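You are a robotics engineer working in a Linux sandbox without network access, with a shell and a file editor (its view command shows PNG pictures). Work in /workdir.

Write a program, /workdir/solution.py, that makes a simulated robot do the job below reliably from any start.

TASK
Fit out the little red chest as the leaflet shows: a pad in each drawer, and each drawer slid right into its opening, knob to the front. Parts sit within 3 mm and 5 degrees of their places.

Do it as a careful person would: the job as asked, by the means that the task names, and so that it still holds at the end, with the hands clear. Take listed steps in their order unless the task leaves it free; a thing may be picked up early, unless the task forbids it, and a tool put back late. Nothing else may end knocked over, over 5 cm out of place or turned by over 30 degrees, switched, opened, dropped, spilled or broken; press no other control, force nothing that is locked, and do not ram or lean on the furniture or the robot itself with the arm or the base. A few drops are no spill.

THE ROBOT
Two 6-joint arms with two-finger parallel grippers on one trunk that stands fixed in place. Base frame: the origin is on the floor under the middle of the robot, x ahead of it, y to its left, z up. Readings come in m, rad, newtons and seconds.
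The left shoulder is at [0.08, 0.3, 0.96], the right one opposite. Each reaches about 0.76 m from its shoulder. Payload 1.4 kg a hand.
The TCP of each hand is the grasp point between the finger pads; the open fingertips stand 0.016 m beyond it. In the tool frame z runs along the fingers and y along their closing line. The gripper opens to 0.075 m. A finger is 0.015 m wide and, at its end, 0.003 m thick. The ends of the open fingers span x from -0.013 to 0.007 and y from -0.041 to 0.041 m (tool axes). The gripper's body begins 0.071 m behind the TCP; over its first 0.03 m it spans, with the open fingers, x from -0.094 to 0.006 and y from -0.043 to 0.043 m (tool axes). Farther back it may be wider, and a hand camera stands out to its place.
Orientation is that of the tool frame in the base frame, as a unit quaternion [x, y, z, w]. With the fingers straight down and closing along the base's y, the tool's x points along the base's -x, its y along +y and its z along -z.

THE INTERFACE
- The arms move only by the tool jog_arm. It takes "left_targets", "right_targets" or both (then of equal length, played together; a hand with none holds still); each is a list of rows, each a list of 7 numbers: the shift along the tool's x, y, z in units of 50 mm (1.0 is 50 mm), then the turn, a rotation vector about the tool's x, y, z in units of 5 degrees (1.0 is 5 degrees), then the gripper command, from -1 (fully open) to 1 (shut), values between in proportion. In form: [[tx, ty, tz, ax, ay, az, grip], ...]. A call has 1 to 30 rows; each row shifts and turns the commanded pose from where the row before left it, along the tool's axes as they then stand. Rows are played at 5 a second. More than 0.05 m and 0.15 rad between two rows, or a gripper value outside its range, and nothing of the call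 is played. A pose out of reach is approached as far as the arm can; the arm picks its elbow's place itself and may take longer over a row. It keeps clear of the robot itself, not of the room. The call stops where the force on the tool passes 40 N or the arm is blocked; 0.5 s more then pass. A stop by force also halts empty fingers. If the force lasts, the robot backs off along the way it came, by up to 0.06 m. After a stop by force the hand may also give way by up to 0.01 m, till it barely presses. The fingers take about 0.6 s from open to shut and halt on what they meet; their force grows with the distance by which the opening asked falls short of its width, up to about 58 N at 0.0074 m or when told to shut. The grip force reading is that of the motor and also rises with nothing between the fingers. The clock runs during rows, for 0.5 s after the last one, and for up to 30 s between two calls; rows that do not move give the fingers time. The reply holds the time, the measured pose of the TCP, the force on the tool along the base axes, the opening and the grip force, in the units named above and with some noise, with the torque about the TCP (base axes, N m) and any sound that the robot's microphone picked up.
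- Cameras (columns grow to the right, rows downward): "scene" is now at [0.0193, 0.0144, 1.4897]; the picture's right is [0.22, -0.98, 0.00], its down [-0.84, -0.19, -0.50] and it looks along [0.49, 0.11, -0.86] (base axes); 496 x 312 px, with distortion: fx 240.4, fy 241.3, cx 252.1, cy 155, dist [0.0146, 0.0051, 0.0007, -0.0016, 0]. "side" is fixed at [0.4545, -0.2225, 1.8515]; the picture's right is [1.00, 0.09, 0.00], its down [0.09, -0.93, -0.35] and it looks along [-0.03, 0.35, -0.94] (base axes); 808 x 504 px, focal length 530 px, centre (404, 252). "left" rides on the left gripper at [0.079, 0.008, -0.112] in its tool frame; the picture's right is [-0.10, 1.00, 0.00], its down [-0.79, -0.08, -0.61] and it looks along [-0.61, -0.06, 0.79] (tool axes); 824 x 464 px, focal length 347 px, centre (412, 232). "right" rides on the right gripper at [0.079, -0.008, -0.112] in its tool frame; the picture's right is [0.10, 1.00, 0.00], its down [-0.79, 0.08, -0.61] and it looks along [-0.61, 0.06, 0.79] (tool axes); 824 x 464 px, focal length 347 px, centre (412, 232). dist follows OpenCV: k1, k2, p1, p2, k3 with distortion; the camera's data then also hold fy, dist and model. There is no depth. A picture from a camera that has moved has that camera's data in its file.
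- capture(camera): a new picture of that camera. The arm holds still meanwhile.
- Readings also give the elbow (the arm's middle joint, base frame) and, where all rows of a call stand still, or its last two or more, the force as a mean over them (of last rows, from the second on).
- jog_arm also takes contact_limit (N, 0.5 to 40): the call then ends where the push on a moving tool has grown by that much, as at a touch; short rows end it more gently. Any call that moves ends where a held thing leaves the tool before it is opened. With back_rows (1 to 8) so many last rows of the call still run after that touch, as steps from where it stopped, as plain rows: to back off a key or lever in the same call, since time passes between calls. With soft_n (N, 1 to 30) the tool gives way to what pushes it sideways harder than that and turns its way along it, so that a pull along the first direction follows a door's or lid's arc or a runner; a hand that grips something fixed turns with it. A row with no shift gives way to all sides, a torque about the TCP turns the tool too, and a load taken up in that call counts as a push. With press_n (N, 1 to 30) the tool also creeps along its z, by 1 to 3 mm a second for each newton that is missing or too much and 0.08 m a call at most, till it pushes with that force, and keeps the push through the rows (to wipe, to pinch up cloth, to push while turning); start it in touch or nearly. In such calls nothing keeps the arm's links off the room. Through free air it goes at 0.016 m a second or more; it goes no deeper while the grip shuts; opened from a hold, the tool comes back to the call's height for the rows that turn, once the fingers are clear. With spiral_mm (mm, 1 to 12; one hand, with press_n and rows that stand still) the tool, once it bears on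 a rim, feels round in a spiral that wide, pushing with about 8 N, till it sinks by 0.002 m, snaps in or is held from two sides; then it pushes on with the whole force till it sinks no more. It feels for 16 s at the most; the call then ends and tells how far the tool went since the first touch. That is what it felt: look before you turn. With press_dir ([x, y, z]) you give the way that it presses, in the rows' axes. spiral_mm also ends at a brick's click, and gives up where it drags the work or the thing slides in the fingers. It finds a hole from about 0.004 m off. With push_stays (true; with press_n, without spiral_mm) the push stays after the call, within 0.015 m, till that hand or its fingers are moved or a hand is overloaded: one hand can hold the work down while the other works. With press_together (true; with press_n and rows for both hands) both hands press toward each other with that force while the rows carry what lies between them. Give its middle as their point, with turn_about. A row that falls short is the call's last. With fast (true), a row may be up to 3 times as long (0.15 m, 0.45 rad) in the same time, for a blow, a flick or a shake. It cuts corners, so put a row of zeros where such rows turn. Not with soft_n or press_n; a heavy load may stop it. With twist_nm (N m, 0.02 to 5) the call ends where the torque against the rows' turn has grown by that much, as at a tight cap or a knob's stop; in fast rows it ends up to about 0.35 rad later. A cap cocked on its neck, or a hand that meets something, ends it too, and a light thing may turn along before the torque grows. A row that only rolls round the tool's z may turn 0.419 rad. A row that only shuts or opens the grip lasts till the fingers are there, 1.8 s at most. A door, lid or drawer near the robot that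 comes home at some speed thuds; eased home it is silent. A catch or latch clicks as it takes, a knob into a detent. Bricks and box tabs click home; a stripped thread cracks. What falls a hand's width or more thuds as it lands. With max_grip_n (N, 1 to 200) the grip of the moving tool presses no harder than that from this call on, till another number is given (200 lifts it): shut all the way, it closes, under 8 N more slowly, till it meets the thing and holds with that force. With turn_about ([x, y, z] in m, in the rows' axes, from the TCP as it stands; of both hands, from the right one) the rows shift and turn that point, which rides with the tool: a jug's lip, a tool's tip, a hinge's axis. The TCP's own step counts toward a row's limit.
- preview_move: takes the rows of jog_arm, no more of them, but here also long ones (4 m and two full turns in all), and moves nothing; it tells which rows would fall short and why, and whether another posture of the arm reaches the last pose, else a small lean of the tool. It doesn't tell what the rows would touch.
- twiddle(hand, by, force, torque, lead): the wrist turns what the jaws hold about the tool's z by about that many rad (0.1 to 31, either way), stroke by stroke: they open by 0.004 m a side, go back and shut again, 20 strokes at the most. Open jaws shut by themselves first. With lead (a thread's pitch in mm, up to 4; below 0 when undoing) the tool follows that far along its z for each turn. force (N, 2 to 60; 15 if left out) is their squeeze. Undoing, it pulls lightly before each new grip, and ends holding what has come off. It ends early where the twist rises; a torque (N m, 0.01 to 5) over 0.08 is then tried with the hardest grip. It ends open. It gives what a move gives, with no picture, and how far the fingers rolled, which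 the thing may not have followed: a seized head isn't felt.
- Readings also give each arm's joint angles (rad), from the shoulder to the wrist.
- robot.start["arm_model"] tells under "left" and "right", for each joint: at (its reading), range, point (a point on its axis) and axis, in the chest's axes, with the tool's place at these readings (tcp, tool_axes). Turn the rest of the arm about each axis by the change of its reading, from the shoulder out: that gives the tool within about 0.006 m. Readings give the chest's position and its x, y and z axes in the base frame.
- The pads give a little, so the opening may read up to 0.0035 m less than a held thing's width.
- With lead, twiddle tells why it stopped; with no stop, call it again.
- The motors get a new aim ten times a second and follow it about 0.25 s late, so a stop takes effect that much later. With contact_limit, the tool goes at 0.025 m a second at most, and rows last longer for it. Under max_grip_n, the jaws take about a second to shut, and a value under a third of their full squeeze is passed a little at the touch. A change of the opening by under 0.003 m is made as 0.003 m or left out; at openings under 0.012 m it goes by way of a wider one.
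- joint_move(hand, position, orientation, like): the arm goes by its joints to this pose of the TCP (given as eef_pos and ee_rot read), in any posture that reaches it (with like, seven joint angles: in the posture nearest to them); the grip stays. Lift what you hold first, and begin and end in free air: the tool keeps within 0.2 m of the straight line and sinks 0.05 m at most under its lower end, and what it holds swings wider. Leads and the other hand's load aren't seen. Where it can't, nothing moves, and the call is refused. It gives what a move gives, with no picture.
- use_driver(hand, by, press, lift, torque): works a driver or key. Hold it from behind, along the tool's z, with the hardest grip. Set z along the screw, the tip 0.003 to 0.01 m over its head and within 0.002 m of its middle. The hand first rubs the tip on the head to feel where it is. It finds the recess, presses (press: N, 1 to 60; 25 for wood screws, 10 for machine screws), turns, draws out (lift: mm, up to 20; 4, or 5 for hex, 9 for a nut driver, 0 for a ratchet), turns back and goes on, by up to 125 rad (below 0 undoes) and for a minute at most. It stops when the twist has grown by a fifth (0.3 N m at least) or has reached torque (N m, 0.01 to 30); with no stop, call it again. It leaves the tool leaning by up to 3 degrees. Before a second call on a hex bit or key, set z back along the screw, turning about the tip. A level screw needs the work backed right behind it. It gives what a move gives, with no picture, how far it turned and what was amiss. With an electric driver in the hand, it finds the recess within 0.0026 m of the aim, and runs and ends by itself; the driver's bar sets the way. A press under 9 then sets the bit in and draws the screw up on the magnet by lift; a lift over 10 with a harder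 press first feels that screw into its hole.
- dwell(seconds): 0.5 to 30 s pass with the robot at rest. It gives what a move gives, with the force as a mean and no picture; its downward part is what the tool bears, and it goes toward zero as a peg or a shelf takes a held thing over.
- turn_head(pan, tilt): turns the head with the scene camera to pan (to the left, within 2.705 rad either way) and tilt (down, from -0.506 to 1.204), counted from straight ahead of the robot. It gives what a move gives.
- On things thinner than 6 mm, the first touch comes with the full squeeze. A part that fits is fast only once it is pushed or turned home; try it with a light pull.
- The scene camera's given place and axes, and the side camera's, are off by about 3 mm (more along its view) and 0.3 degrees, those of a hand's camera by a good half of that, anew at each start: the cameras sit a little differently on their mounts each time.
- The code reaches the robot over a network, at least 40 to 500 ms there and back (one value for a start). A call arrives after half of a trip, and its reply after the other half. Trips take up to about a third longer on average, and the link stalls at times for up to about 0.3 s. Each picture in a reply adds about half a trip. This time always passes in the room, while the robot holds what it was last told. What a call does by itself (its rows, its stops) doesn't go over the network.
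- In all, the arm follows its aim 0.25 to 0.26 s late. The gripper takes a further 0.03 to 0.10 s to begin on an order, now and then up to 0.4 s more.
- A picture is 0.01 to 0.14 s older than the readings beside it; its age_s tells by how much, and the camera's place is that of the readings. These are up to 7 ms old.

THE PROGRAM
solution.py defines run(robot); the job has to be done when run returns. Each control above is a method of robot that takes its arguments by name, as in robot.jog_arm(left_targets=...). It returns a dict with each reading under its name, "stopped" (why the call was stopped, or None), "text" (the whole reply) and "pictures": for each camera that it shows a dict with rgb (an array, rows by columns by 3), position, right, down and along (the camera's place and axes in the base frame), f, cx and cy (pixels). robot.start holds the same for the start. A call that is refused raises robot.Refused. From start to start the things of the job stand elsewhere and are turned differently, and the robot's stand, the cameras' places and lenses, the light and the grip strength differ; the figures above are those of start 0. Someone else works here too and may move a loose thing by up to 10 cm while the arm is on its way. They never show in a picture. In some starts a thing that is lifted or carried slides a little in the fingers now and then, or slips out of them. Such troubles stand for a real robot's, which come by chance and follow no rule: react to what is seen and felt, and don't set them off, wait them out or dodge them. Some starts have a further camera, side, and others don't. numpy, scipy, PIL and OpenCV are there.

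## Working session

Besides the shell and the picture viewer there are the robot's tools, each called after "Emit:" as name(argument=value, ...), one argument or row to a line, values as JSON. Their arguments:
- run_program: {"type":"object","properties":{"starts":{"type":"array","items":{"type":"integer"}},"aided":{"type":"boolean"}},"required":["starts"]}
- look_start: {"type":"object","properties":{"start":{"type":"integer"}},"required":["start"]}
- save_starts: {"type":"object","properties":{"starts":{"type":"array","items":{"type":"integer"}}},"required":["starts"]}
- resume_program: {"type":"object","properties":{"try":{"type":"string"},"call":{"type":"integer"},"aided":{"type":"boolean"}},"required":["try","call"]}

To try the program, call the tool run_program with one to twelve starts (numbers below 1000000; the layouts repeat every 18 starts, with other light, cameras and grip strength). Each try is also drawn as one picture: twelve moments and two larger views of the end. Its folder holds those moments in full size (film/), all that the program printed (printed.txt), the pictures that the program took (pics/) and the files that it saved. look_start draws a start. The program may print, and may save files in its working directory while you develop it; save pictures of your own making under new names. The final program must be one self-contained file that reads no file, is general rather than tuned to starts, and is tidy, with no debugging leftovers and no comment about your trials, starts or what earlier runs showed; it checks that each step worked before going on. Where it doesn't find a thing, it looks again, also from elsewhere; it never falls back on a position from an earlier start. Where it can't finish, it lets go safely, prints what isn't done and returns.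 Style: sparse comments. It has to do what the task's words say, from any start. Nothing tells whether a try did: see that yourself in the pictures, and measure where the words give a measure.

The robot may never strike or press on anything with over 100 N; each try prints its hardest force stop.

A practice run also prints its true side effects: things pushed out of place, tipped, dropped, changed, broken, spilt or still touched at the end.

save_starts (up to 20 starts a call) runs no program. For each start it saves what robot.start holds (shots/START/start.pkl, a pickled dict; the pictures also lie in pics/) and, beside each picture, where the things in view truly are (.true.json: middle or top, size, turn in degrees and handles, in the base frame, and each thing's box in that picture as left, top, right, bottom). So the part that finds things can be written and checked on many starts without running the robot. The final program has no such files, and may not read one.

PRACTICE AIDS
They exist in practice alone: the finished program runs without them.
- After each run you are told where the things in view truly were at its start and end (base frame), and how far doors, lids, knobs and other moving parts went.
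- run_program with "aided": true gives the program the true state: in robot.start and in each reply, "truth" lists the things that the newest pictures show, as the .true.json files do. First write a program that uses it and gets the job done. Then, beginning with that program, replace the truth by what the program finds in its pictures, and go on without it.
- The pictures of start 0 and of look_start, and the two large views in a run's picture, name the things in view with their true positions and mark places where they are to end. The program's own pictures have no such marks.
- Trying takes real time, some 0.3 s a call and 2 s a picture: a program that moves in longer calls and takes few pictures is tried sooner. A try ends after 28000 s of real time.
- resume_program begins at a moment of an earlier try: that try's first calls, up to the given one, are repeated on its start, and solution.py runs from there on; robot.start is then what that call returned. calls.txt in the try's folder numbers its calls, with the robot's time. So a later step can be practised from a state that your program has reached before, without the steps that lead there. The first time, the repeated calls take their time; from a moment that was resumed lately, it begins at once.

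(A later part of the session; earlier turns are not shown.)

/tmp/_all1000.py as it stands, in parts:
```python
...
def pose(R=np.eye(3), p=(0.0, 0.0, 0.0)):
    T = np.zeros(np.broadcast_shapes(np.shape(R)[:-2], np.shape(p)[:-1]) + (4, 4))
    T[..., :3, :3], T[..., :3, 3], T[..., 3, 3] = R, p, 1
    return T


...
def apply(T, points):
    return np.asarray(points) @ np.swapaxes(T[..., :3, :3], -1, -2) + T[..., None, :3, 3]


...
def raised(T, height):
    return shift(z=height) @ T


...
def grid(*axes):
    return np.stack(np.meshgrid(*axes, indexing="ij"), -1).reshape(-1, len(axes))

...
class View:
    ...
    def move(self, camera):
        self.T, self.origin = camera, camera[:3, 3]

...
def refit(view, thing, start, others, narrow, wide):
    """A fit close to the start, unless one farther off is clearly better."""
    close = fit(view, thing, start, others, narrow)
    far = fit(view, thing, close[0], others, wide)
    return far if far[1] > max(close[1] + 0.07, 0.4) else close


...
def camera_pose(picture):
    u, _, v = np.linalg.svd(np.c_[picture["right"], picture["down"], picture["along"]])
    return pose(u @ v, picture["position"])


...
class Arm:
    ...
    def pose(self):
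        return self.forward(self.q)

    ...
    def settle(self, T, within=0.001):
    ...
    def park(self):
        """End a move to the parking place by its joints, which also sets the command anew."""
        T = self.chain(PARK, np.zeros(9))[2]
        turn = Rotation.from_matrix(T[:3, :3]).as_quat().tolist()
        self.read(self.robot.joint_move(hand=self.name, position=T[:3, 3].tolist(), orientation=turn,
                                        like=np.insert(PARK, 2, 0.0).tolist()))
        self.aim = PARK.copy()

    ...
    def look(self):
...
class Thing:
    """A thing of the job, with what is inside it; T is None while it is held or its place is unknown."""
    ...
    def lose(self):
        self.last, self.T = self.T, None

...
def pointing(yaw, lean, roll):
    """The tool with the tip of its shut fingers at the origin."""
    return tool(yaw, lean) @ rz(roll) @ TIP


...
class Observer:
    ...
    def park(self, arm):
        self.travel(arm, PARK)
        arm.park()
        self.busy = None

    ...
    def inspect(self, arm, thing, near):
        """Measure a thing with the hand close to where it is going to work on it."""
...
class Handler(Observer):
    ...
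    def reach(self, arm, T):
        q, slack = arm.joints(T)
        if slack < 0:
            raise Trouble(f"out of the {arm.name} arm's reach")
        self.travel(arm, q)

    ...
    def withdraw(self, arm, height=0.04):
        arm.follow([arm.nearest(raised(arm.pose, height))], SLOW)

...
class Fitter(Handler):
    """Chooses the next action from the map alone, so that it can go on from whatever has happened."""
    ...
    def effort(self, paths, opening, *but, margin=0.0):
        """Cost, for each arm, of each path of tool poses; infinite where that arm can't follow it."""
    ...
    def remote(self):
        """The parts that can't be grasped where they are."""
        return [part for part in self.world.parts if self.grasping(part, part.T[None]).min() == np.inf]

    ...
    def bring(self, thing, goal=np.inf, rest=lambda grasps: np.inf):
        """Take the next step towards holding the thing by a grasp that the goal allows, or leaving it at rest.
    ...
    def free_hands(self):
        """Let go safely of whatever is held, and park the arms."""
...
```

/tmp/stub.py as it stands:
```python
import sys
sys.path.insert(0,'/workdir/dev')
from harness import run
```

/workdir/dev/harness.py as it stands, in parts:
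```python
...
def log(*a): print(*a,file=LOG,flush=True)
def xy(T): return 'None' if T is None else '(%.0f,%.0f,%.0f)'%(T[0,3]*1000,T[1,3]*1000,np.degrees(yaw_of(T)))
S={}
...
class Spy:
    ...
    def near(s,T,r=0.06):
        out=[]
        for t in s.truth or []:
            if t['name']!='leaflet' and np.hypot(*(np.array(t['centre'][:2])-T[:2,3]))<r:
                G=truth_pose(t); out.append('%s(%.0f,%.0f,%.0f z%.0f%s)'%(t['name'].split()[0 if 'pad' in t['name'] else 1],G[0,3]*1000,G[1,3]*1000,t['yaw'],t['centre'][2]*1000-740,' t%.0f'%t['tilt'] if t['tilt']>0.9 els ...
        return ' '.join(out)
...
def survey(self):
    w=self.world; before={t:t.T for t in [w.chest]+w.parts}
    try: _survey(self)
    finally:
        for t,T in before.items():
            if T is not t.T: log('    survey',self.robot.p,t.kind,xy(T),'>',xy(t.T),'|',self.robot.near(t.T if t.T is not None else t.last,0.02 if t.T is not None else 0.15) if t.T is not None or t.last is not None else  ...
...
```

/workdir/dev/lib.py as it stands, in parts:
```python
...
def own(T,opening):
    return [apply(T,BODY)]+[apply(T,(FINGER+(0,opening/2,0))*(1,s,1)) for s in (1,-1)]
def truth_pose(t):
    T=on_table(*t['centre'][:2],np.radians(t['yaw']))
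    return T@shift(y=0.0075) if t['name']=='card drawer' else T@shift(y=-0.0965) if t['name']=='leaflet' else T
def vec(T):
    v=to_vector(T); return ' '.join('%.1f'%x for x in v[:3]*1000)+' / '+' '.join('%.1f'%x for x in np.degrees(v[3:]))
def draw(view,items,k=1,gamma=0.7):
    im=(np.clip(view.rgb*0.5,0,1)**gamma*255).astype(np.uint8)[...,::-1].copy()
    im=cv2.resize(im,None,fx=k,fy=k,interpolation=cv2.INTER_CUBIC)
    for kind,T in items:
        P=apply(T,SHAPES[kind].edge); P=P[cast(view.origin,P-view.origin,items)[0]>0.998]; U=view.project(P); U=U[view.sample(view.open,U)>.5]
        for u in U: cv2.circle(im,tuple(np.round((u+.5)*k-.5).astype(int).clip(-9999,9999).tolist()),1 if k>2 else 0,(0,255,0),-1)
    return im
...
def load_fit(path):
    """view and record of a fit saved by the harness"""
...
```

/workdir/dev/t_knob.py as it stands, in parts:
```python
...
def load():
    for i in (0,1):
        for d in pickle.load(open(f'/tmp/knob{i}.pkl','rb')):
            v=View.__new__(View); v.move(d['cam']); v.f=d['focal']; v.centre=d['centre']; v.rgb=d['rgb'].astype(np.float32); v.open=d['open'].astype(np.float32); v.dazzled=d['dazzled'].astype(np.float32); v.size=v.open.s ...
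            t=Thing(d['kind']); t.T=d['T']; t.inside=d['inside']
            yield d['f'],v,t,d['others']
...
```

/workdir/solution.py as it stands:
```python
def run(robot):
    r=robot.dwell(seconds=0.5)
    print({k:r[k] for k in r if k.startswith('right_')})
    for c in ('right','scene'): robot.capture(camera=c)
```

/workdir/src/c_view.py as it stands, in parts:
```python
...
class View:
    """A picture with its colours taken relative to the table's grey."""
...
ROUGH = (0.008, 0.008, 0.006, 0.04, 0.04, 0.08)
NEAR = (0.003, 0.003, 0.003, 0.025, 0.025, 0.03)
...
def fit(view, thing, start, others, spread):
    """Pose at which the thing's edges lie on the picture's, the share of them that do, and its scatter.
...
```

```bash
cd /workdir; cat dev/x_pull.py; cat dev/lib.py; grep -n "^def \|^class \|^[A-Z_, ]* = " src/c_view.py
```

```text
from harness import *
def run(robot):
    spy=Spy(robot); f=Fitter(spy); w=f.world; c=w.chest
    for arm in f.arms: f.park(arm)
    f.survey()
    def true(): return spy.near(c.T,0.15)
    for mode,depth in (('top',0.006),('top',0.014),('hook',0.0),('hook',0.0)):
      try:
        arm=min(f.arms,key=lambda a:np.linalg.norm(a.base-c.T[:3,3])); arm.grip(SHUT)
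        yaw=np.arctan2(*(c.T[:3,3]-arm.base)[1::-1])
        f.inspect(arm,c,pose(p=c.T[:3,3])@rz(yaw)@shift(-0.09,0,0.07)@tool(0,0.3))
        faces=[(c.T@rz(k*np.pi/2),(0.0635,0.047)[k%2]) for k in range(4)]
        F,d=max(faces,key=lambda x:x[0][:2,0]@(np.cos(yaw),np.sin(yaw)))
        log(mode,depth,arm.name,xy(c.T),'before',true())
        if mode=='top':
            start=F@shift(d-0.015,0,0.092)@pointing(0,0.6,0); move=pose(p=-0.055*F[:3,0])
            f.reach(arm,raised(start,0.035)); arm.line([raised(start,0.01)],SLOW); arm.line([raised(start,-depth)],CREEP,False)
            log('  down',vec(inv(F)@arm.pose@inv(TIP)),spy.last[arm.name+'_force'])
            arm.line([move@raised(start,-depth)],2*CREEP,False)
        else:
            start=F@shift(d+0.022,0,0.091-0.016)@pointing(0,0.6,0); move=pose(p=-0.055*F[:3,0])
            f.reach(arm,raised(start,0.05)); arm.line([start],SLOW)
            log('  down',vec(inv(F)@arm.pose@inv(TIP)),spy.last[arm.name+'_force'])
            arm.line([move@start],2*CREEP,False)
        log('  end',vec(inv(F)@arm.pose@inv(TIP)),spy.last[arm.name+'_force'])
        arm.look(); log('  during',true())
        arm.line([pose(p=0.01*F[:3,0])@raised(arm.pose,0.025)],CREEP,False); f.withdraw(arm,0.05)
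      except Trouble as e: log('!!',e)
      c.lose(); f.free_hand(); f.survey()
import glob,pickle,os,sys,time
_src=''.join(open(f).read() for f in sorted(glob.glob('/workdir/src/[a-z]_*.py')))
_fn=f'/tmp/_all{os.getuid()}.py'
try:
    if not os.path.exists(_fn) or open(_fn).read()!=_src: open(_fn,'w').write(_src)
except OSError: pass
exec(compile(_src,_fn,'exec'))
np.set_printoptions(precision=2,suppress=True,linewidth=180)
cam_pose=camera_pose
def tcp(r,h): return pose(Rotation.from_quat(r[h+'_ee_rot']).as_matrix(),r[h+'_eef_pos'])
def own(T,opening):
    return [apply(T,BODY)]+[apply(T,(FINGER+(0,opening/2,0))*(1,s,1)) for s in (1,-1)]
def truth_pose(t):
    T=on_table(*t['centre'][:2],np.radians(t['yaw']))
    return T@shift(y=0.0075) if t['name']=='card drawer' else T@shift(y=-0.0965) if t['name']=='leaflet' else T
def vec(T):
    v=to_vector(T); return ' '.join('%.1f'%x for x in v[:3]*1000)+' / '+' '.join('%.1f'%x for x in np.degrees(v[3:]))
def draw(view,items,k=1,gamma=0.7):
    im=(np.clip(view.rgb*0.5,0,1)**gamma*255).astype(np.uint8)[...,::-1].copy()
    im=cv2.resize(im,None,fx=k,fy=k,interpolation=cv2.INTER_CUBIC)
    for kind,T in items:
        P=apply(T,SHAPES[kind].edge); P=P[cast(view.origin,P-view.origin,items)[0]>0.998]; U=view.project(P); U=U[view.sample(view.open,U)>.5]
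        for u in U: cv2.circle(im,tuple(np.round((u+.5)*k-.5).astype(int).clip(-9999,9999).tolist()),1 if k>2 else 0,(0,255,0),-1)
    return im
def note(*a): pass
def load_fit(path):
    """view and record of a fit saved by the harness"""
    d=pickle.load(open(path,'rb')); folder=os.path.dirname(path); n=int(os.path.basename(path)[1:5])
    import json
    f=min(glob.glob(f'{folder}/pics/*_{d["arm"]}.json'),key=lambda j:(abs(np.array(json.load(open(j))['position'])-d['pic']['position']).sum().round(4),abs(int(os.path.basename(j).split('_')[0])-n*1.1)))[:-4]+'png'
    pic=dict(d['pic'],rgb=cv2.imread(f)[...,::-1]); T=d['T']@inv(d['mount'])
    view=View(pic,d['T'],own(T,d['opening']),T[:2,3]); d['tool']=T
    return view,d
5:FINGER = np.array([[3, 0, 16], [-9, 0, 16], [3, 2, 16], [-9, 2, 16], [-23, 0, 1], [-54, 0, -43],
7:BODY = grid((-0.094, 0.004), (-0.045, 0.045), (-0.0605, -0.1))
8:BEAM = grid((-0.05, 0.157), (-0.412, 0.412), (0.8, 0.89))
11:class View:
20:            K = np.array([[self.f[0], 0, self.centre[0]], [0, self.f[1], self.centre[1]], [0, 0, 1]])
84:def ramp(value, zero, one):
88:def likeness(rgb, colour):
109:def tones(rgb):
114:def edge_matches(view, items, reach):
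153:ROUGH = (0.008, 0.008, 0.006, 0.04, 0.04, 0.08)
154:NEAR = (0.003, 0.003, 0.003, 0.025, 0.025, 0.03)
155:LEVEL = (0.006, 0.006, 0.001, 0.005, 0.005, 0.08)
156:TILTED = (0.008, 0.008, 0.008, 0.15, 0.15, 0.1)
157:GRIPPED = (0.0008, 0.001, 0.001, 0.02, 0.008, 0.008)
158:SLIPPED = (0.0015, 0.006, 0.006, 0.12, 0.015, 0.015)
159:DRAWN = (0.0008, 0.008, 0.0008, 0.008, 0.003, 0.008)
160:GUESSES = np.random.default_rng(0).normal(size=(2500, 6)) * np.linspace(0, 1.2, 2500)[:, None]
161:SCANS = np.vstack([np.kron(np.linspace(-2.7, 2.7, 37)[:, None], np.eye(6)), 0.4 * GUESSES[::5]])
164:def fit(view, thing, start, others, spread):
181:        J = np.stack([((view.project(points + 1e-4 * m) - pixels) * normal).sum(1) for m in moves], 1) / 1e-4
198:        T = frame @ from_vector(changes[best]) @ inv(middle)
203:def refit(view, thing, start, others, narrow, wide):
212:LEAFLET_LEAN = 0.44
213:LEAFLET_SIZE = (0.42, 0.293)
216:def box_probes(half, low, high):
229:def upward(points):
233:def probes(kind):
259:PROBES = {kind: probes(kind) for kind in ("chest", "leaflet", *DRAWERS, *PADS)}
262:def rate(view, kind, places, visible, perch=pose()):
279:def search(view, kind, spots, visible, count, perch=pose()):
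307:def knob_lead(view, drawer, T, others):
322:def lodgings():
334:LODGINGS = lodgings()
335:SEATED = LODGINGS[0]
338:def lodging(view, drawer, kind, others):
357:def overlap(view, items):
368:def undisturbed(view, earlier, thing):
377:def locate_fallen(view, thing, visible, others):
```

```bash
cd /workdir; sed -n 114,210p src/c_view.py; cat > dev/t_270.py <<'E'
from lib import *
import json
view,d=load_fit('/workdir/runs/031_start270/f0018_black.pkl')
t=[t for t in d['truth'] if t['name']=='brooch pad' and t['centre'][0]>0.6][0]; G=truth_pose(t)
print('look pose, tool in pad frame',vec(inv(d['result'][0])@d['tool']), d['result'][1])
j=json.load(open('/workdir/runs/033_start270/pics/031_right.json')); print(j)
pic=dict(d['pic'],rgb=cv2.imread('/workdir/runs/033_start270/pics/031_right.png')[...,::-1])
for k in ('position','right','down','along'): pic[k]=np.array(j[k]) if k in j else pic[k]
Tread=camera_pose(pic); T18=camera_pose(d['pic'])
T=d['T']@inv(T18)@Tread
tl=T@inv(d['mount']); v=View(pic,T,own(tl,0.075),tl[:2,3])
P=d['result'][0]
print('rigid guess, tip in pad frame',vec(inv(P)@tl@inv(TIP)))
for sp in (ROUGH,NEAR):
    F,s,sc=fit(v,Thing('black'),P,[],sp); print(s,sc*1000,'tip in pad frame',vec(inv(F)@tl@inv(TIP)))
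    print([np.round(apply(inv(F)@tl,(-0.003,y,0.016))[0]*1000,1) for y in (0.0375,-0.0375)])
F,s,sc=fit(v,Thing('black'),P,[],ROUGH)
cv2.imwrite('a.png',draw(v,[('black',F)],2))
E
cd dev; python t_270.py
```

```text
def edge_matches(view, items, reach):
    """Samples of the first item's edges, with the shifts (px) at which the picture shows such an edge."""
    shape, T = SHAPES[items[0][0]], items[0][1]
    points = apply(T, shape.edge)
    pixels = view.project(points)
    along = view.project(points + 0.001 * shape.edge_along @ T[:3, :3].T) - pixels
    along /= np.linalg.norm(along, axis=1, keepdims=True) + 1e-9
    normal = along[:, ::-1] * (1, -1)
    beside = pixels[:, None] + np.array([[-1.5], [-0.3], [0.3], [1.5]]) * normal[:, None]
    drawn = cast(view.origin, view.rays(beside).reshape(-1, 3), items)[1].reshape(-1, 4, 3)
    keep = (view.sample(view.open, beside).min(1) > 0.99) & (abs(drawn[:, 1] - drawn[:, 2]).max(1) > 0.06)
    keep &= (abs(drawn[:, 0] - drawn[:, 3]).max(1) > 0.06)
    keep &= cast(view.origin, points - view.origin, items)[0] > 0.998
    points, pixels, normal, along, drawn = (a[keep] for a in (points, pixels, normal, along, drawn))

    steps = np.arange(-reach - 2.25, reach + 2.5, 0.5)
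    line = pixels[:, None] + steps[:, None] * normal[:, None]
    shown = sum(view.sample(view.rgb, line + t * along[:, None]) for t in (-2, -1, 0, 1, 2)) / 5
    slope = np.linalg.norm(shown[:, 3:] + shown[:, 2:-1] - shown[:, 1:-2] - shown[:, :-3], axis=2)
    before, peak, after = slope[:, 1:-3], slope[:, 2:-2], slope[:, 3:-1]
    light, tint = tones(shown)
    wanted_light, wanted_tint = tones(drawn[:, [0, 3]])
    slack = 0.025 + 0.38 * np.linalg.norm(wanted_tint, axis=2).max(1, keepdims=True) + 0.06 * np.exp(-light)
    misfit = 0.0
    for i, part in enumerate((slice(0, -7), slice(7, None))):
        misfit += ((tint[:, part] - wanted_tint[:, i, None]) ** 2).sum(2) / slack[:, part] ** 2
        misfit += (light[:, part] - wanted_light[:, i, None]) ** 2 / 1.45 ** 2
    tone, wanted = (np.dstack([a, 10 * b]) for a, b in ((light, tint), (wanted_light, wanted_tint)))
    wanted = np.diff(wanted, axis=1)
    size = np.linalg.norm(wanted, axis=2) + 1e-9
    step = np.maximum(((tone[:, 7:] - tone[:, :-7]) * wanted).sum(2) / size, 1e-9)
    sharpness = peak / np.exp(light[:, 3:-4]) + 1e-9
    strength = 1 / (1 + misfit ** 2) / (1 + ((0.18 + 0.12 * size) / step) ** 2) / (1 + (0.135 / sharpness) ** 2)
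    strength *= (peak > before) & (peak >= after) & (view.sample(view.open, line)[:, 3:-4] > 0.99)
    shifts = steps[3:-4] + 0.25 + 0.25 * (after - before) / np.maximum(2 * peak - before - after, 1e-9)
    best = np.argsort(-strength, axis=1)[:, :2 + reach // 5]
    return points, normal, np.take_along_axis(shifts, best, 1), np.take_along_axis(strength, best, 1)


ROUGH = (0.008, 0.008, 0.006, 0.04, 0.04, 0.08)
NEAR = (0.003, 0.003, 0.003, 0.025, 0.025, 0.03)
LEVEL = (0.006, 0.006, 0.001, 0.005, 0.005, 0.08)
TILTED = (0.008, 0.008, 0.008, 0.15, 0.15, 0.1)
GRIPPED = (0.0008, 0.001, 0.001, 0.02, 0.008, 0.008)
SLIPPED = (0.0015, 0.006, 0.006, 0.12, 0.015, 0.015)
DRAWN = (0.0008, 0.008, 0.0008, 0.008, 0.003, 0.008)
GUESSES = np.random.default_rng(0).normal(size=(2500, 6)) * np.linspace(0, 1.2, 2500)[:, None]
SCANS = np.vstack([np.kron(np.linspace(-2.7, 2.7, 37)[:, None], np.eye(6)), 0.4 * GUESSES[::5]])


def fit(view, thing, start, others, spread):
    """Pose at which the thing's edges lie on the picture's, the share of them that do, and its scatter.

    spread tells how far off the start may be, along and about the thing's own axes.
    """
    T, middle = start, shift(z=SHAPES[thing.kind].height / 2)
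    stiffness = np.diag(1 / np.square(spread))
    scale = view.f[0] / np.linalg.norm(start[:3, 3] - view.origin)
    wide = int(np.clip(2.5 * scale * max(spread[:3]), 6, 45))
    for reach, guesses, widths in ((wide, GUESSES, (3, 2.2, 1.6, 1.2)), (wide, SCANS, (2.5, 1.8, 1.2)),
                                   (8, 0.3 * GUESSES[::5], (2, 1.4, 1.0)), (3, GUESSES[:1], (1.0, 0.7, 0.6))):
        points, normal, shifts, strength = edge_matches(view, thing.items(T) + others, reach)
        if len(points) < 15:
            return T, 0.0, np.array(spread)
        frame = T @ middle
        axes, pixels = frame[:3, :3].T, view.project(points)
        moves = list(axes) + [np.cross(a, points - frame[:3, 3]) for a in axes]
        J = np.stack([((view.project(points + 1e-4 * m) - pixels) * normal).sum(1) for m in moves], 1) / 1e-4
        drift = to_vector(inv(start @ middle) @ frame)

        def votes(changes, width, part=slice(None)):
            misses = (shifts[part] - (changes @ J[part].T)[..., None]).astype(np.float32) / width
            return strength[part] * np.exp(-0.5 * np.minimum(misses ** 2, 50))

        changes = guesses * spread
        changes = changes[np.argsort(-votes(changes, 3.5, slice(0, None, 3)).max(2).sum(1))[:16]]
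        for width in np.repeat(widths, 2):
            vote = votes(changes, width)
            total = vote.sum(2)
            target = (vote * shifts).sum(2) / (total + 1e-9)
            weight = total / (total + 0.3) / (0.8 + width) ** 2
            certainty = (J.T * weight[:, None]) @ J + stiffness
            changes = np.linalg.solve(certainty, ((weight * target) @ J - stiffness @ drift)[..., None])[..., 0]
        best = np.argmax(vote.max(2).sum(1) - 0.5 * (((changes + drift) / spread) ** 2).sum(1))
        T = frame @ from_vector(changes[best]) @ inv(middle)
    support = np.mean(total[best] / (total[best] + 0.1))
    return T, support, np.sqrt(np.diag(np.linalg.inv(certainty[best])))


def refit(view, thing, start, others, narrow, wide):
    """A fit close to the start, unless one farther off is clearly better."""
    close = fit(view, thing, start, others, narrow)
    far = fit(view, thing, close[0], others, wide)
    return far if far[1] > max(close[1] + 0.07, 0.4) else close


# ---------------------------------------------------------------- searching a picture
look pose, tool in pad frame -47.6 -37.1 82.1 / -82.2 116.3 20.1 0.7643153991302377
{'position': [0.6044, -0.1685, 0.7852], 'right': [-0.8469, 0.5059, -0.1639], 'down': [-0.1361, 0.0917, 0.9864], 'along': [0.5141, 0.8578, -0.0088], 'f': 346.7, 'cx': 412.0, 'cy': 232.0, 'age_s': 0.025}
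rigid guess, tip in pad frame 4.0 -24.3 26.6 / -75.2 105.9 28.0
0.7035941134152388 [0.29 0.89 0.2  4.59 6.41 7.52] tip in pad frame 1.8 -18.0 26.0 / -75.6 105.8 28.3
[array([-32.5,  -3.7,  21.1]), array([ 36.1, -32.3,  30.9])]
0.680186742235526 [0.29 1.04 0.2  4.57 6.28 7.53] tip in pad frame 1.6 -20.1 26.1 / -75.5 105.9 28.3
[array([-32.7,  -5.8,  21.3]), array([ 36. , -34.4,  31. ])]
```

```bash
cd /workdir; sed -n 150,200p dev/harness.py; cat > dev/x_pinch.py <<'E'
from harness import *
import harness
_line=Arm.line
def line(self,poses,pace,free=True):
    _line(self,poses,pace,free)
    log('        line',self.robot.n,pace,'miss',np.round((self.pose-poses[-1])[:3,3]*1000,1),'ang %.1f'%np.degrees(gap(self.pose,poses[-1])[1]),'aim-q',np.round((self.aim-self.q)*1000),'head',self.heading,'trim',np.round(np.where(self.heading>0,*self.trim)*1000),'open %.0f'%(self.opening*1000))
Arm.line=line
_grip=Arm.grip
def grip(self,span):
    f=S['f']
    if span==0 and 'thing' in S:
        view=self.look(); t=S['thing']; F,s,_=refit(view,t,t.T,[],NEAR,ROUGH)
        log('        before closing: model',vec(inv(t.T)@self.pose@inv(TIP)),'| seen %.2f'%s,vec(inv(F)@self.pose@inv(TIP)),'| planned',vec(S['hand']@inv(TIP)))
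    _grip(self,span); log('        grip',span,'%.1f'%(self.opening*1000))
Arm.grip=grip
_drag=Fitter.drag
def drag(self,arm,t,h,*a):
    S['thing'],S['hand']=t,h
    try: _drag(self,arm,t,h,*a)
    finally: S.pop('thing')
Fitter.drag=drag
def run(robot):
    spy=Spy(robot); f=Fitter(spy); w=f.world
    for i in range(3):
        try:
            f.free_hands(); f.survey()
            far=sorted([p for p in f.remote() if p.kind in PADS],key=lambda p:-p.T[0,3])
            if not far: break
            f.reserved,f.fixed=[],[w.chest]
            f.bring(far[0],rest=lambda grasps:3*grasps.min((0,2)))
        except Trouble as e: log('!!',e); f.setbacks+=1
    f.free_hands(); f.survey()
E
sed 's/from harness import run/from x_pinch import run/' /tmp/stub.py > solution.py; cat solution.py
```

```text
        for i in range(plan.get('in',0)): w.set_in(i,0.0)
        for k,p in plan.get('last',{}).items(): [t for t in w.parts if t.kind==k][0].last=on_table(*p)
    Fitter.__init__=init2
def run(robot):
    spy=Spy(robot); t=time.time()
    if robot.start.get('clock',0)>1: resumed(spy)
    try: lib.run(spy); print('CHECK',verdict(spy.r.capture(camera='scene').get('truth')))
    finally: log('end calls',spy.n,'clock',spy.last.get('clock'),'real %.0f'%(time.time()-t))
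import sys
sys.path.insert(0,'/workdir/dev')
from x_pinch import run
```

Emit:
run_program(
  starts=[270,288,306,293],
  aided=true,
)

```text
start 270: the program ran to its end; ended at 132 s after 58 calls; force stops 0; side effects: none; picture: runs/034_start270/film.png
truly, at the start (base frame, m): drawer chest case middle [0.367, 0.091, 0.785], turned 116.0 degrees; card drawer middle [0.541, -0.147, 0.755], turned -27.0 degrees; brooch pad middle [0.445, 0.388, 0.751], turned -74.0 degrees; card drawer middle [0.435, 0.227, 0.755], turned -39.0 degrees; brooch pad middle [0.686, -0.018, 0.751], turned -12.0 degrees; card drawer middle [0.498, -0.015, 0.755], turned -42.0 degrees; ring pad middle [0.408, 0.479, 0.751], turned -33.0 degrees; card drawer middle [0.223, 0.267, 0.755], turned -82.0 degrees; ring pad middle [0.61, 0.102, 0.751], turned -67.0 degrees
truly, at the end (base frame, m): drawer chest case middle [0.367, 0.091, 0.785], turned 116.0 degrees; card drawer middle [0.541, -0.147, 0.755], turned -27.0 degrees; brooch pad middle [0.445, 0.388, 0.751], turned -74.0 degrees; card drawer middle [0.435, 0.227, 0.755], turned -39.0 degrees; brooch pad middle [0.608, -0.045, 0.751], turned -43.0 degrees; card drawer middle [0.498, -0.015, 0.755], turned -42.0 degrees; ring pad middle [0.408, 0.479, 0.751], turned -33.0 degrees; card drawer middle [0.223, 0.267, 0.755], turned -82.0 degrees; ring pad middle [0.61, 0.102, 0.751], turned -67.0 degrees

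start 288: the program ran to its end; ended at 119 s after 52 calls; force stops 0; side effects: none; picture: runs/034_start288/film.png
truly, at the start (base frame, m): drawer chest case middle [0.367, 0.091, 0.785], turned 116.0 degrees; card drawer middle [0.541, -0.148, 0.755], turned -27.0 degrees; brooch pad middle [0.445, 0.388, 0.751], turned -74.0 degrees; card drawer middle [0.435, 0.227, 0.755], turned -39.0 degrees; brooch pad middle [0.686, -0.019, 0.751], turned -12.0 degrees; card drawer middle [0.498, -0.016, 0.755], turned -42.0 degrees; ring pad middle [0.408, 0.479, 0.751], turned -34.0 degrees; card drawer middle [0.223, 0.267, 0.755], turned -82.0 degrees; ring pad middle [0.61, 0.102, 0.751], turned -67.0 degrees; leaflet middle [0.69, 0.389, 0.873], turned -44.0 degrees
truly, at the end (base frame, m): drawer chest case middle [0.367, 0.091, 0.785], turned 116.0 degrees; card drawer middle [0.541, -0.148, 0.755], turned -27.0 degrees; brooch pad middle [0.445, 0.388, 0.751], turned -74.0 degrees; card drawer middle [0.435, 0.227, 0.755], turned -39.0 degrees; brooch pad middle [0.609, -0.046, 0.751], turned -43.0 degrees; card drawer middle [0.498, -0.016, 0.755], turned -42.0 degrees; ring pad middle [0.408, 0.479, 0.751], turned -34.0 degrees; card drawer middle [0.223, 0.267, 0.755], turned -82.0 degrees; ring pad middle [0.61, 0.102, 0.751], turned -67.0 degrees

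start 306: the program ran to its end; ended at 158 s after 75 calls; force stops 0; side effects: none; picture: runs/034_start306/film.png
truly, at the start (base frame, m): drawer chest case middle [0.367, 0.091, 0.785], turned 116.0 degrees; card drawer middle [0.541, -0.147, 0.755], turned -27.0 degrees; brooch pad middle [0.445, 0.388, 0.751], turned -74.0 degrees; card drawer middle [0.435, 0.227, 0.755], turned -39.0 degrees; brooch pad middle [0.686, -0.018, 0.751], turned -12.0 degrees; card drawer middle [0.498, -0.015, 0.755], turned -42.0 degrees; ring pad middle [0.408, 0.479, 0.751], turned -33.0 degrees; card drawer middle [0.223, 0.267, 0.755], turned -82.0 degrees; ring pad middle [0.61, 0.102, 0.751], turned -67.0 degrees
truly, at the end (base frame, m): drawer chest case middle [0.367, 0.091, 0.785], turned 116.0 degrees; card drawer middle [0.541, -0.147, 0.755], turned -27.0 degrees; brooch pad middle [0.445, 0.388, 0.751], turned -74.0 degrees; card drawer middle [0.435, 0.227, 0.755], turned -39.0 degrees; brooch pad middle [0.614, -0.044, 0.751], turned -43.0 degrees; card drawer middle [0.498, -0.015, 0.755], turned -42.0 degrees; ring pad middle [0.408, 0.479, 0.751], turned -33.0 degrees; card drawer middle [0.223, 0.267, 0.755], turned -82.0 degrees; ring pad middle [0.61, 0.102, 0.751], turned -67.0 degrees

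start 293: the program ran to its end; ended at 194 s after 73 calls; force stops 0; side effects: none; picture: runs/034_start293/film.png
truly, at the start (base frame, m): drawer chest case middle [0.436, 0.078, 0.785], turned 71.0 degrees; card drawer middle [0.257, -0.256, 0.755], turned -39.0 degrees; brooch pad middle [0.629, -0.04, 0.751], turned -109.0 degrees; card drawer middle [0.586, 0.133, 0.755], turned -110.0 degrees; brooch pad middle [0.501, -0.309, 0.751], turned -133.0 degrees; card drawer middle [0.307, -0.105, 0.755], turned -169.0 degrees; ring pad middle [0.712, 0.014, 0.751], turned -154.0 degrees; card drawer middle [0.655, 0.213, 0.755], turned -152.0 degrees; ring pad middle [0.521, -0.146, 0.751], turned -79.0 degrees; movement cover middle [0.166, -0.378, 0.756], turned -45.0 degrees; parts rest middle [0.184, -0.396, 0.747], turned -45.0 degrees; wing knob middle [0.216, -0.428, 0.759], turned -135.0 degrees
truly, at the end (base frame, m): drawer chest case middle [0.433, 0.076, 0.785], turned 70.0 degrees; card drawer middle [0.257, -0.256, 0.755], turned -39.0 degrees; brooch pad middle [0.629, -0.08, 0.751], turned -90.0 degrees; card drawer middle [0.415, -0.064, 0.755], turned -142.0 degrees; brooch pad middle [0.501, -0.309, 0.751], turned -133.0 degrees; card drawer middle [0.307, -0.105, 0.755], turned -169.0 degrees; ring pad middle [0.606, 0.122, 0.751], turned -131.0 degrees; card drawer middle [0.655, 0.213, 0.755], turned -152.0 degrees; ring pad middle [0.521, -0.146, 0.751], turned -79.0 degrees; long divider middle [0.117, -0.456, 0.761], turned -45.0 degrees; short divider middle [0.085, -0.488, 0.761], turned -45.0 degrees; short divider middle [0.053, -0.52, 0.761], turned -45.0 degrees; divider rack middle [0.085,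 -0.488, 0.748], turned -135.0 degrees; wing knob middle [0.216, -0.428, 0.759], turned -135.0 degrees; movement cover middle [0.166, -0.378, 0.756], turned -45.0 degrees; parts rest middle [0.184, -0.396, 0.747], turned -45.0 degrees
```

```bash
cd /workdir; for s in 270 288 306 293; do echo == $s; grep -v "survey\|cwd" runs/034_start$s/log.txt | cut -c1-200 | head -28; done
```

```text
== 270
   6 drag right black (691,-16,-10)>(664,-58,-10) pinch lean 0.9
        grip 0.075 74.9
    measure 10 black [0.77 0.77 0.13] (691,-16,-10) > (691,-16,-10) | brooch(686,-18,-12 z11)
        line 12 0.008 miss [-2.3 -0.3 -6.3] ang 0.3 aim-q [  2.  17. -22.  12.  -5.   6.] head [ 1.  1.  1. -1. -1.  1.] trim [-1. -3. -4. -3.  1.  2.] open 75
        line 13 0.008 miss [ 0.1  0.1 -0.3] ang 0.2 aim-q [ -3.  12. -15.  10.  -3.   5.] head [-1.  1. -1.  1. -1.  1.] trim [-0. -3. -2. -0.  1.  2.] open 75
        line 14 0.008 miss [-0.  -1.3  1.2] ang 0.2 aim-q [ -1.  20. -14.   2.  -3.   5.] head [-1.  1.  1. -1. -1.  1.] trim [-0. -2. -5. -4.  1.  2.] open 75
        line 15 0.002 miss [0.1 2.4 4. ] ang 0.6 aim-q [ -0.  26. -27.   8.  -3.   1.] head [ 1.  1. -1. -1. -1.  1.] trim [-1. -2. -2. -4.  1.  2.] open 75
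      fit 18 black 0.67 moved -2.5 -4.5 -0.6 / 0.4 -0.1 -0.0
      fit 18 black 0.68 moved -0.1 -0.6 0.1 / -0.0 0.1 -0.1
        before closing: model 0.6 -20.0 23.9 / -74.6 106.0 28.4 | seen 0.67 3.1 -15.4 24.6 / -74.9 106.3 28.1 | planned 0.9 -22.4 19.7 / -74.8 106.6 28.2
        grip 0.0 29.4
        line 23 0.004 miss [5.4 3.8 7.2] ang 1.8 aim-q [ -6. -11.   9.  12.   3.  -3.] head [-1. -1.  1. -1. -1. -1.] trim [-0.  0. -5. -4.  1. -0.] open 29
        grip 0.075 74.9
        line 25 0.002 miss [-0.8 -1.  -3.9] ang 0.3 aim-q [  4. -17. -16.  14.   4.   2.] head [ 1. -1. -1.  1.  1.  1.] trim [-1.  0. -2. -0.  0.  2.] open 75
  31 drag right black (681,-52,-35)>(608,-36,-35) pinch lean 0.7
        grip 0.075 74.9
    measure 36 black [0.78 0.78 0.09] (681,-52,-35) > (682,-51,-33) | brooch(675,-54,-35 z11)
        line 38 0.008 miss [ 3.  -0.4  4.3] ang 1.0 aim-q [ -3.  19. -13.   2.  -2.  -0.] head [-1.  1. -1. -1.  1. -1.] trim [ 1.  1. -2. -2. -2.  0.] open 75
        line 39 0.008 miss [ 1.9 -1.5  3. ] ang 0.6 aim-q [ -1.  20. -11.   9.  -8.   3.] head [-1.  1. -1.  1. -1.  1.] trim [ 1.  3. -1.  1. -0.  1.] open 75
        line 40 0.008 miss [-2.3  1.8 -2.7] ang 0.4 aim-q [ -1.  18. -19.  10.  -4.  -1.] head [ 1.  1. -1.  1. -1. -1.] trim [-2.  2. -3.  0.  0.  1.] open 75
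        line 41 0.008 miss [-0.2 -1.4 -1.7] ang 0.2 aim-q [ -1.  17. -18.  11.   4.   4.] head [-1.  1. -1.  1.  1.  1.] trim [ 2.  1. -3.  0. -2.  1.] open 75
        line 42 0.008 miss [ 0.4 -0.2  0.7] ang 0.3 aim-q [ 1. 19. -7.  1.  2.  4.] head [ 1.  1.  1. -1.  1.  1.] trim [-2.  1. -6. -2. -2.  1.] open 75
        line 43 0.002 miss [1.7 0.6 2.9] ang 0.6 aim-q [  1.  21. -16.   6.   4.   4.] head [ 1.  1. -1. -1.  1.  1.] trim [-2.  1. -3. -2. -2.  1.] open 75
      fit 44 black 0.78 moved 1.9 -3.0 -0.2 / 0.1 -0.2 -0.5
      fit 44 black 0.78 moved -0.0 -0.2 0.0 / -0.0 0.0 -0.0
        before closing: model 1.2 -24.8 21.8 / -96.0 103.3 26.7 | seen 0.78 -0.5 -21.8 22.1 / -96.6 103.2 27.0 | planned 0.0 -26.4 18.9 / -96.5 103.8 26.5
        grip 0.0 28.5
        line 48 0.004 miss [ 6.4 -1.5  5.1] ang 1.6 aim-q [ 8. -9. -2. 19.  3.  6.] head [ 1. -1.  1. -1.  1.  1.] trim [-2. -2. -6. -2. -2.  1.] open 31
== 288
   6 drag right black (692,-26,-11)>(664,-68,-11) pinch lean 0.9
        grip 0.075 74.9
    measure 10 black [0.76 0.76 0.1 ] (692,-26,-11) > (692,-25,-11) | brooch(686,-19,-12 z11)
        line 12 0.008 miss [-2.4 -2.4 -2.3] ang 0.9 aim-q [ -3.  14.   1. -18.  -8.   3.] head [-1.  1.  1. -1. -1.  1.] trim [-0. -1. -5. -5. -1.  0.] open 75
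        line 13 0.002 miss [-0.4  2.   1.7] ang 0.1 aim-q [  1.  14.  -4. -15.  -7.   3.] head [ 1.  1. -1. -1. -1.  1.] trim [ 1. -1. -2. -5. -1.  0.] open 75
      fit 14 black 0.64 moved -1.4 -4.2 0.0 / 0.3 0.1 -0.5
      fit 14 black 0.64 moved -0.2 -0.6 0.1 / -0.0 0.1 -0.2
        before closing: model 0.1 -20.5 21.4 / -74.9 106.5 28.2 | seen 0.64 1.7 -16.2 21.5 / -75.6 106.3 28.2 | planned 0.9 -22.4 19.7 / -74.8 106.6 28.2
        grip 0.0 29.6
        line 19 0.004 miss [4.8 3.1 5. ] ang 1.5 aim-q [ -5. -14.   9.  11.   1.  -5.] head [-1. -1.  1. -1. -1. -1.] trim [-0.  0. -5. -5. -1.  0.] open 30
        grip 0.075 74.9
        line 21 0.002 miss [ 0.   2.  -1.2] ang 0.3 aim-q [ -0. -16.  -7.   8.  -2.   4.] head [ 1. -1. -1.  1.  1.  1.] trim [ 1.  0. -2.  1.  0.  0.] open 75
  27 drag right black (681,-63,-34)>(608,-48,-34) pinch lean 0.7
        grip 0.075 74.9
    measure 31 black [0.75 0.75 0.09] (681,-63,-34) > (682,-63,-34) | brooch(675,-56,-35 z11)
        line 33 0.008 miss [-0.5  1.2 -0.5] ang 0.6 aim-q [  3.  19. -11.   4.   2.  -1.] head [ 1.  1.  1. -1. -1. -1.] trim [ 0.  0. -5. -4.  1. -0.] open 75
        line 34 0.008 miss [ 1.  -0.1  0.9] ang 0.5 aim-q [ 3. 18. -6.  4.  1.  1.] head [ 1.  1.  1. -1.  1.  1.] trim [ 0.  0. -4. -3.  0. -2.] open 75
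        line 35 0.002 miss [3.4 1.8 6. ] ang 1.1 aim-q [ 1. 22. -9.  5. -8. -2.] head [ 1.  1. -1. -1. -1. -1.] trim [ 0.  0. -2. -3.  1. -0.] open 75
      fit 38 black 0.75 moved -0.5 -1.1 0.7 / -0.1 0.0 -0.2
      fit 38 black 0.75 moved -0.0 -0.1 0.0 / -0.0 0.0 -0.0
        before closing: model 1.8 -23.2 23.8 / -96.1 102.9 26.3 | seen 0.75 2.3 -22.1 23.0 / -96.2 102.7 26.4 | planned 0.0 -26.4 18.9 / -96.5 103.8 26.5
        grip 0.0 29.6
        line 42 0.004 miss [ 4.6 -0.1  2.7] ang 1.2 aim-q [  7. -15.   3.  13.   5.   8.] head [ 1. -1.  1. -1.  1.  1.] trim [ 0. -3. -4. -3.  0. -2.] open 30
        grip 0.075 74.5
        line 44 0.002 miss [ 1.5  0.6 -1.2] ang 0.5 aim-q [ -6. -19. -11.  18.  -6.  -7.] head [-1. -1. -1.  1. -1. -1.] trim [-2. -3. -2. -2.  1. -0.] open 74
== 306
   6 drag left black (689,-15,168)>(670,-62,148)  lean 0.9
        grip 0.002 2.2
    measure 14 black [0.84 0.84 0.83] (689,-15,168) > (688,-15,168) | brooch(686,-18,-12 z11)
        line 17 0.008 miss [-0.1 -0.1  2.3] ang 0.3 aim-q [ -4.  17.   9. -12.  -1.  -0.] head [-1.  1.  1. -1.  1.  1.] trim [ 1.  1.  0. -3. -2. -0.] open 2
        line 18 0.008 miss [ 0.  -0.2 -0.1] ang 0.2 aim-q [-4. 14. -6. -8. -8. -6.] head [-1.  1. -1. -1. -1. -1.] trim [ 1.  1. -2. -2. -0. -0.] open 2
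        line 19 0.002 miss [ 2.3 -1.   5.8] ang 0.8 aim-q [-2. 21. -7. -1. -2. -1.] head [-1.  1. -1. -1. -1. -1.] trim [ 1.  1. -2. -2. -0. -0.] open 2
        grip 0.002 2.2
      play 21 24 lag [ -9.  -4. -18.] at [702. -11. 770.] q3 0.65
        line 21 0.004 miss [ 6.3  3.2 10.1] ang 1.6 aim-q [ 10.  26. -10.  20.  -4.   9.] head [ 1.  1. -1.  1.  1.  1.] trim [-0.  1. -2.  1. -2. -0.] open 2
      play 22 2 lag [ -9.  -4. -18.] at [702. -11. 770.] q3 0.65
        grip 0.002 1.9
        line 23 0.002 miss [-1.5  0.9 -5.2] ang 0.4 aim-q [ -2. -17.  -4.  12.  -2.  -3.] head [-1. -1.  1.  1. -1. -1.] trim [ 1.  0.  0.  1. -0. -0.] open 2
  29 drag right black (686,-60,168)>(637,-69,168) pinch lean 0.9
        grip 0.075 75.0
    measure 34 black [0.77 0.77 0.15] (686,-60,168) > (686,-60,169) | brooch(684,-63,-13 z11)
        line 36 0.008 miss [2.5 1.3 5.5] ang 1.1 aim-q [  4.  26. -20.  13.  -5.   2.] head [ 1.  1. -1. -1. -1.  1.] trim [ 1.  5. -3.  2. -1. -1.] open 75
        line 37 0.008 miss [ 1.6 -1.3  0.8] ang 0.6 aim-q [  1.  21. -17.  18.  -3.   2.] head [-1.  1. -1.  1. -1.  1.] trim [ 2.  5. -2.  1. -1. -1.] open 75
        line 38 0.008 miss [-4.4 -0.8 -6.7] ang 0.9 aim-q [  3.  18. -11.   1.   2.   0.] head [ 1.  1.  1. -1.  1.  1.] trim [ 1.  2. -4. -1. -0. -1.] open 75
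        line 39 0.002 miss [-0.5 -1.5 -1. ] ang 0.2 aim-q [  2.  16. -13.  -3.  -0.  -1.] head [-1.  1. -1. -1. -1. -1.] trim [ 2.  2. -2. -1. -1.  1.] open 75
      fit 40 black 0.65 moved -0.2 8.0 -1.2 / -0.2 0.5 -0.7
      fit 40 black 0.66 moved 0.2 0.9 0.1 / 0.1 -0.1 -0.3
        before closing: model -0.7 24.0 18.7 / 117.8 82.8 -63.6 | seen 0.65 -0.9 15.9 19.9 / 117.5 83.3 -62.7 | planned -0.9 22.4 19.7 / 117.9 82.8 -63.8
        grip 0.0 30.1
        line 45 0.004 miss [3.9 0.6 3.5] ang 1.4 aim-q [  5. -12.   3.  13.   7.  10.] head [ 1. -1.  1. -1.  1.  1.] trim [ 1.  0. -4. -1. -0. -1.] open 30
        grip 0.075 74.7
        line 47 0.002 miss [-0.9  0.9 -3.8] ang 0.4 aim-q [  5. -21.  -4.   2.   5.  10.] head [ 1. -1. -1.  1.  1.  1.] trim [ 1.  0. -2.  1. -0. -1.] open 75
  53 drag right black (652,-65,145)>(611,-37,145) pinch lean 0.7
        grip 0.075 74.7
== 293
   6 pick left yellow (593,134,-108) g4
        grip 0.072 71.9
    measure 10 yellow [0.76 0.76 0.77] (593,134,-108) > (592,135,-108) | drawer(593,130,-110 z15)
        line 12 0.008 miss [-3.4 -0.1 -1.3] ang 0.5 aim-q [ 0. 16. -6. -6. -5.  2.] head [ 1.  1.  1. -1. -1.  1.] trim [-2.  1. -6. -2.  0.  0.] open 72
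        line 13 0.008 miss [-0.6  2.  -0.8] ang 0.2 aim-q [ -1.  16. -15.  -1.  -6.  -5.] head [-1.  1. -1. -1. -1. -1.] trim [ 1.  1. -1. -3. -1. -2.] open 72
        line 14 0.008 miss [-1.1  0.6 -0.4] ang 0.2 aim-q [  1.  16. -14.   6.  -7.  -3.] head [ 1.  1. -1.  1. -1. -1.] trim [-2.  1. -3. -1. -1. -2.] open 72
        grip 0.0 54.5
        line 17 0.008 miss [-1.8  0.  -2.9] ang 0.5 aim-q [  1. -16. -15.   6.  -2.   9.] head [ 1. -1. -1.  1. -1.  1.] trim [-2. -3. -4. -1. -1.  2.] open 54
      fit 18 yellow 0.63 moved -1.6 1.7 -0.6 / 0.3 -0.1 -0.3
      fit 18 yellow 0.63 moved 0.0 0.2 -0.1 / 0.0 -0.1 -0.0
  18 put left (418,-73,-141)
      fit 22 yellow 0.66 moved 0.0 0.2 -0.1 / 0.1 0.1 0.0
      fit 22 yellow 0.66 moved -0.0 0.0 -0.0 / 0.0 0.0 0.0
        line 23 0.008 miss [-0.2  0.3 -0.2] ang 0.2 aim-q [  3.  12.   4. -10.   4.  -6.] head [ 1.  1.  1. -1.  1. -1.] trim [-1.  1. -5. -3.  0. -1.] open 54
        line 24 0.002 miss [-0.5  0.2  2.6] ang 0.4 aim-q [  3.  18.   5. -20.  -2.   1.] head [ 1.  1.  1. -1. -1. -1.] trim [-1.  1. -5. -3.  0. -1.] open 54
        grip 0.06799999999999999 68.4
  32 drag left cream (717,19,27)>(596,123,27) pinch lean 0.9
        grip 0.075 75.1
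      fit 36 cream 0.48 moved 0.0 -0.1 -0.0 / -0.0 -0.0 -0.0
    measure 36 cream [0.48 0.47 0.19 0.48 0.48] (717,19,27) > (716,16,26) | ring(712,14,-154 z11)
        line 38 0.008 miss [-1.9  0.4 -3.9] ang 0.4 aim-q [ 2. 15. -9. -2. -2.  2.] head [ 1.  1.  1. -1. -1.  1.] trim [-1. -1. -6. -4. -1.  1.] open 75
        line 39 0.008 miss [-2.   0.3 -4.2] ang 0.5 aim-q [  0.  15. -20.   8.  -1.  -6.] head [ 1.  1. -1.  1.  1. -1.] trim [-1. -1. -5. -1. -1. -1.] open 75
        line 40 0.008 miss [ 0.7  0.3 -0.3] ang 0.2 aim-q [ -1.  14. -11.   7.  -7.  -5.] head [-1.  1. -1.  1. -1. -1.] trim [ 2. -1. -4. -0. -1. -1.] open 75
        line 41 0.008 miss [ 2.  -0.2  4. ] ang 0.6 aim-q [-1. 18. -0. -2. -8. -5.] head [-1.  1.  1. -1. -1. -1.] trim [ 2.  1. -5. -3. -2. -1.] open 75
        line 42 0.002 miss [1.8 1.1 0.1] ang 0.2 aim-q [  1.   9.   3. -11.  -6.  -3.] head [-1.  1. -1. -1. -1. -1.] trim [ 2.  1. -4. -3. -2. -1.] open 75
      fit 43 cream 0.51 moved 0.6 2.1 1.7 / 0.1 1.4 0.5
      fit 43 cream 0.56 moved -0.4 4.5 0.3 / 0.2 0.3 0.1
        before closing: model 3.0 22.6 19.8 / 74.7 106.5 -28.1 | seen 0.51 2.1 20.5 18.1 / 75.2 105.0 -27.4 | planned 0.9 22.4 19.7 / 74.8 106.6 -28.2
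```

```bash
cd /workdir; cp -r src src_bak034; cat > dev/x_press.py <<'E'
from harness import *
def run(robot):
    spy=Spy(robot); f=Fitter(spy); w=f.world
    f.free_hands(); f.survey()
    pad=max([p for p in w.parts if p.kind in PADS],key=lambda p:p.T[0,3])
    out=1
    for lean,depth,way in ((0.9,0.004,-1),(0.9,0.008,1),(1.15,0.008,-1),(1.15,0.013,1),(1.15,0.013,-1),(0.6,0.008,-1)):
      try:
        arm=min(f.arms,key=lambda a:np.linalg.norm(a.base-pad.T[:3,3])); arm.grip(SHUT)
        hands=raised(pointing(*grid(np.arange(24)*np.pi/12,[lean],np.arange(8)*np.pi/4).T),0.022)
        yaw=np.arctan2(*(pad.T[:3,3]-arm.base)[1::-1]); move=pose(p=way*0.045*np.array([np.cos(yaw),np.sin(yaw),0]))
        paths=np.stack([raised(pad.T@hands,0.04),raised(pad.T@hands,-0.008),move@raised(pad.T@hands,-0.008)],1)
        cost=f.effort(paths,SHUT,pad)[f.arms.index(arm)]
        if cost.min()==np.inf: log('no hand',lean,way); continue
        h=hands[cost.argmin()]
        f.inspect(arm,pad,pad.T@h)
        start=pad.T@h
        log('lean',lean,'depth',depth,'way',way,arm.name,'hand',cost.argmin()//8,cost.argmin()%8,'cost %.2f'%cost.min(),xy(pad.T),'before',spy.near(pad.T,0.05))
        f.reach(arm,raised(start,0.04)); arm.settle(raised(start,0.01),0.003); arm.line([raised(start,-depth)],CREEP,False)
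        log('  down',np.round((arm.pose-start)[:3,3]*1000,1),spy.last[arm.name+'_force'])
        arm.line([move@raised(start,-depth)],2*CREEP,False)
        log('  end',np.round((arm.pose-start)[:3,3]*1000,1),spy.last[arm.name+'_force'])
        arm.line([raised(arm.pose,0.02)],CREEP,False); f.withdraw(arm,0.04)
      except Trouble as e: log('!!',e)
      pad.lose(); f.busy and f.park(f.busy); f.survey()
E
sed 's/from harness import run/from x_press import run/' /tmp/stub.py > solution.py
```

```text
(no output)
```

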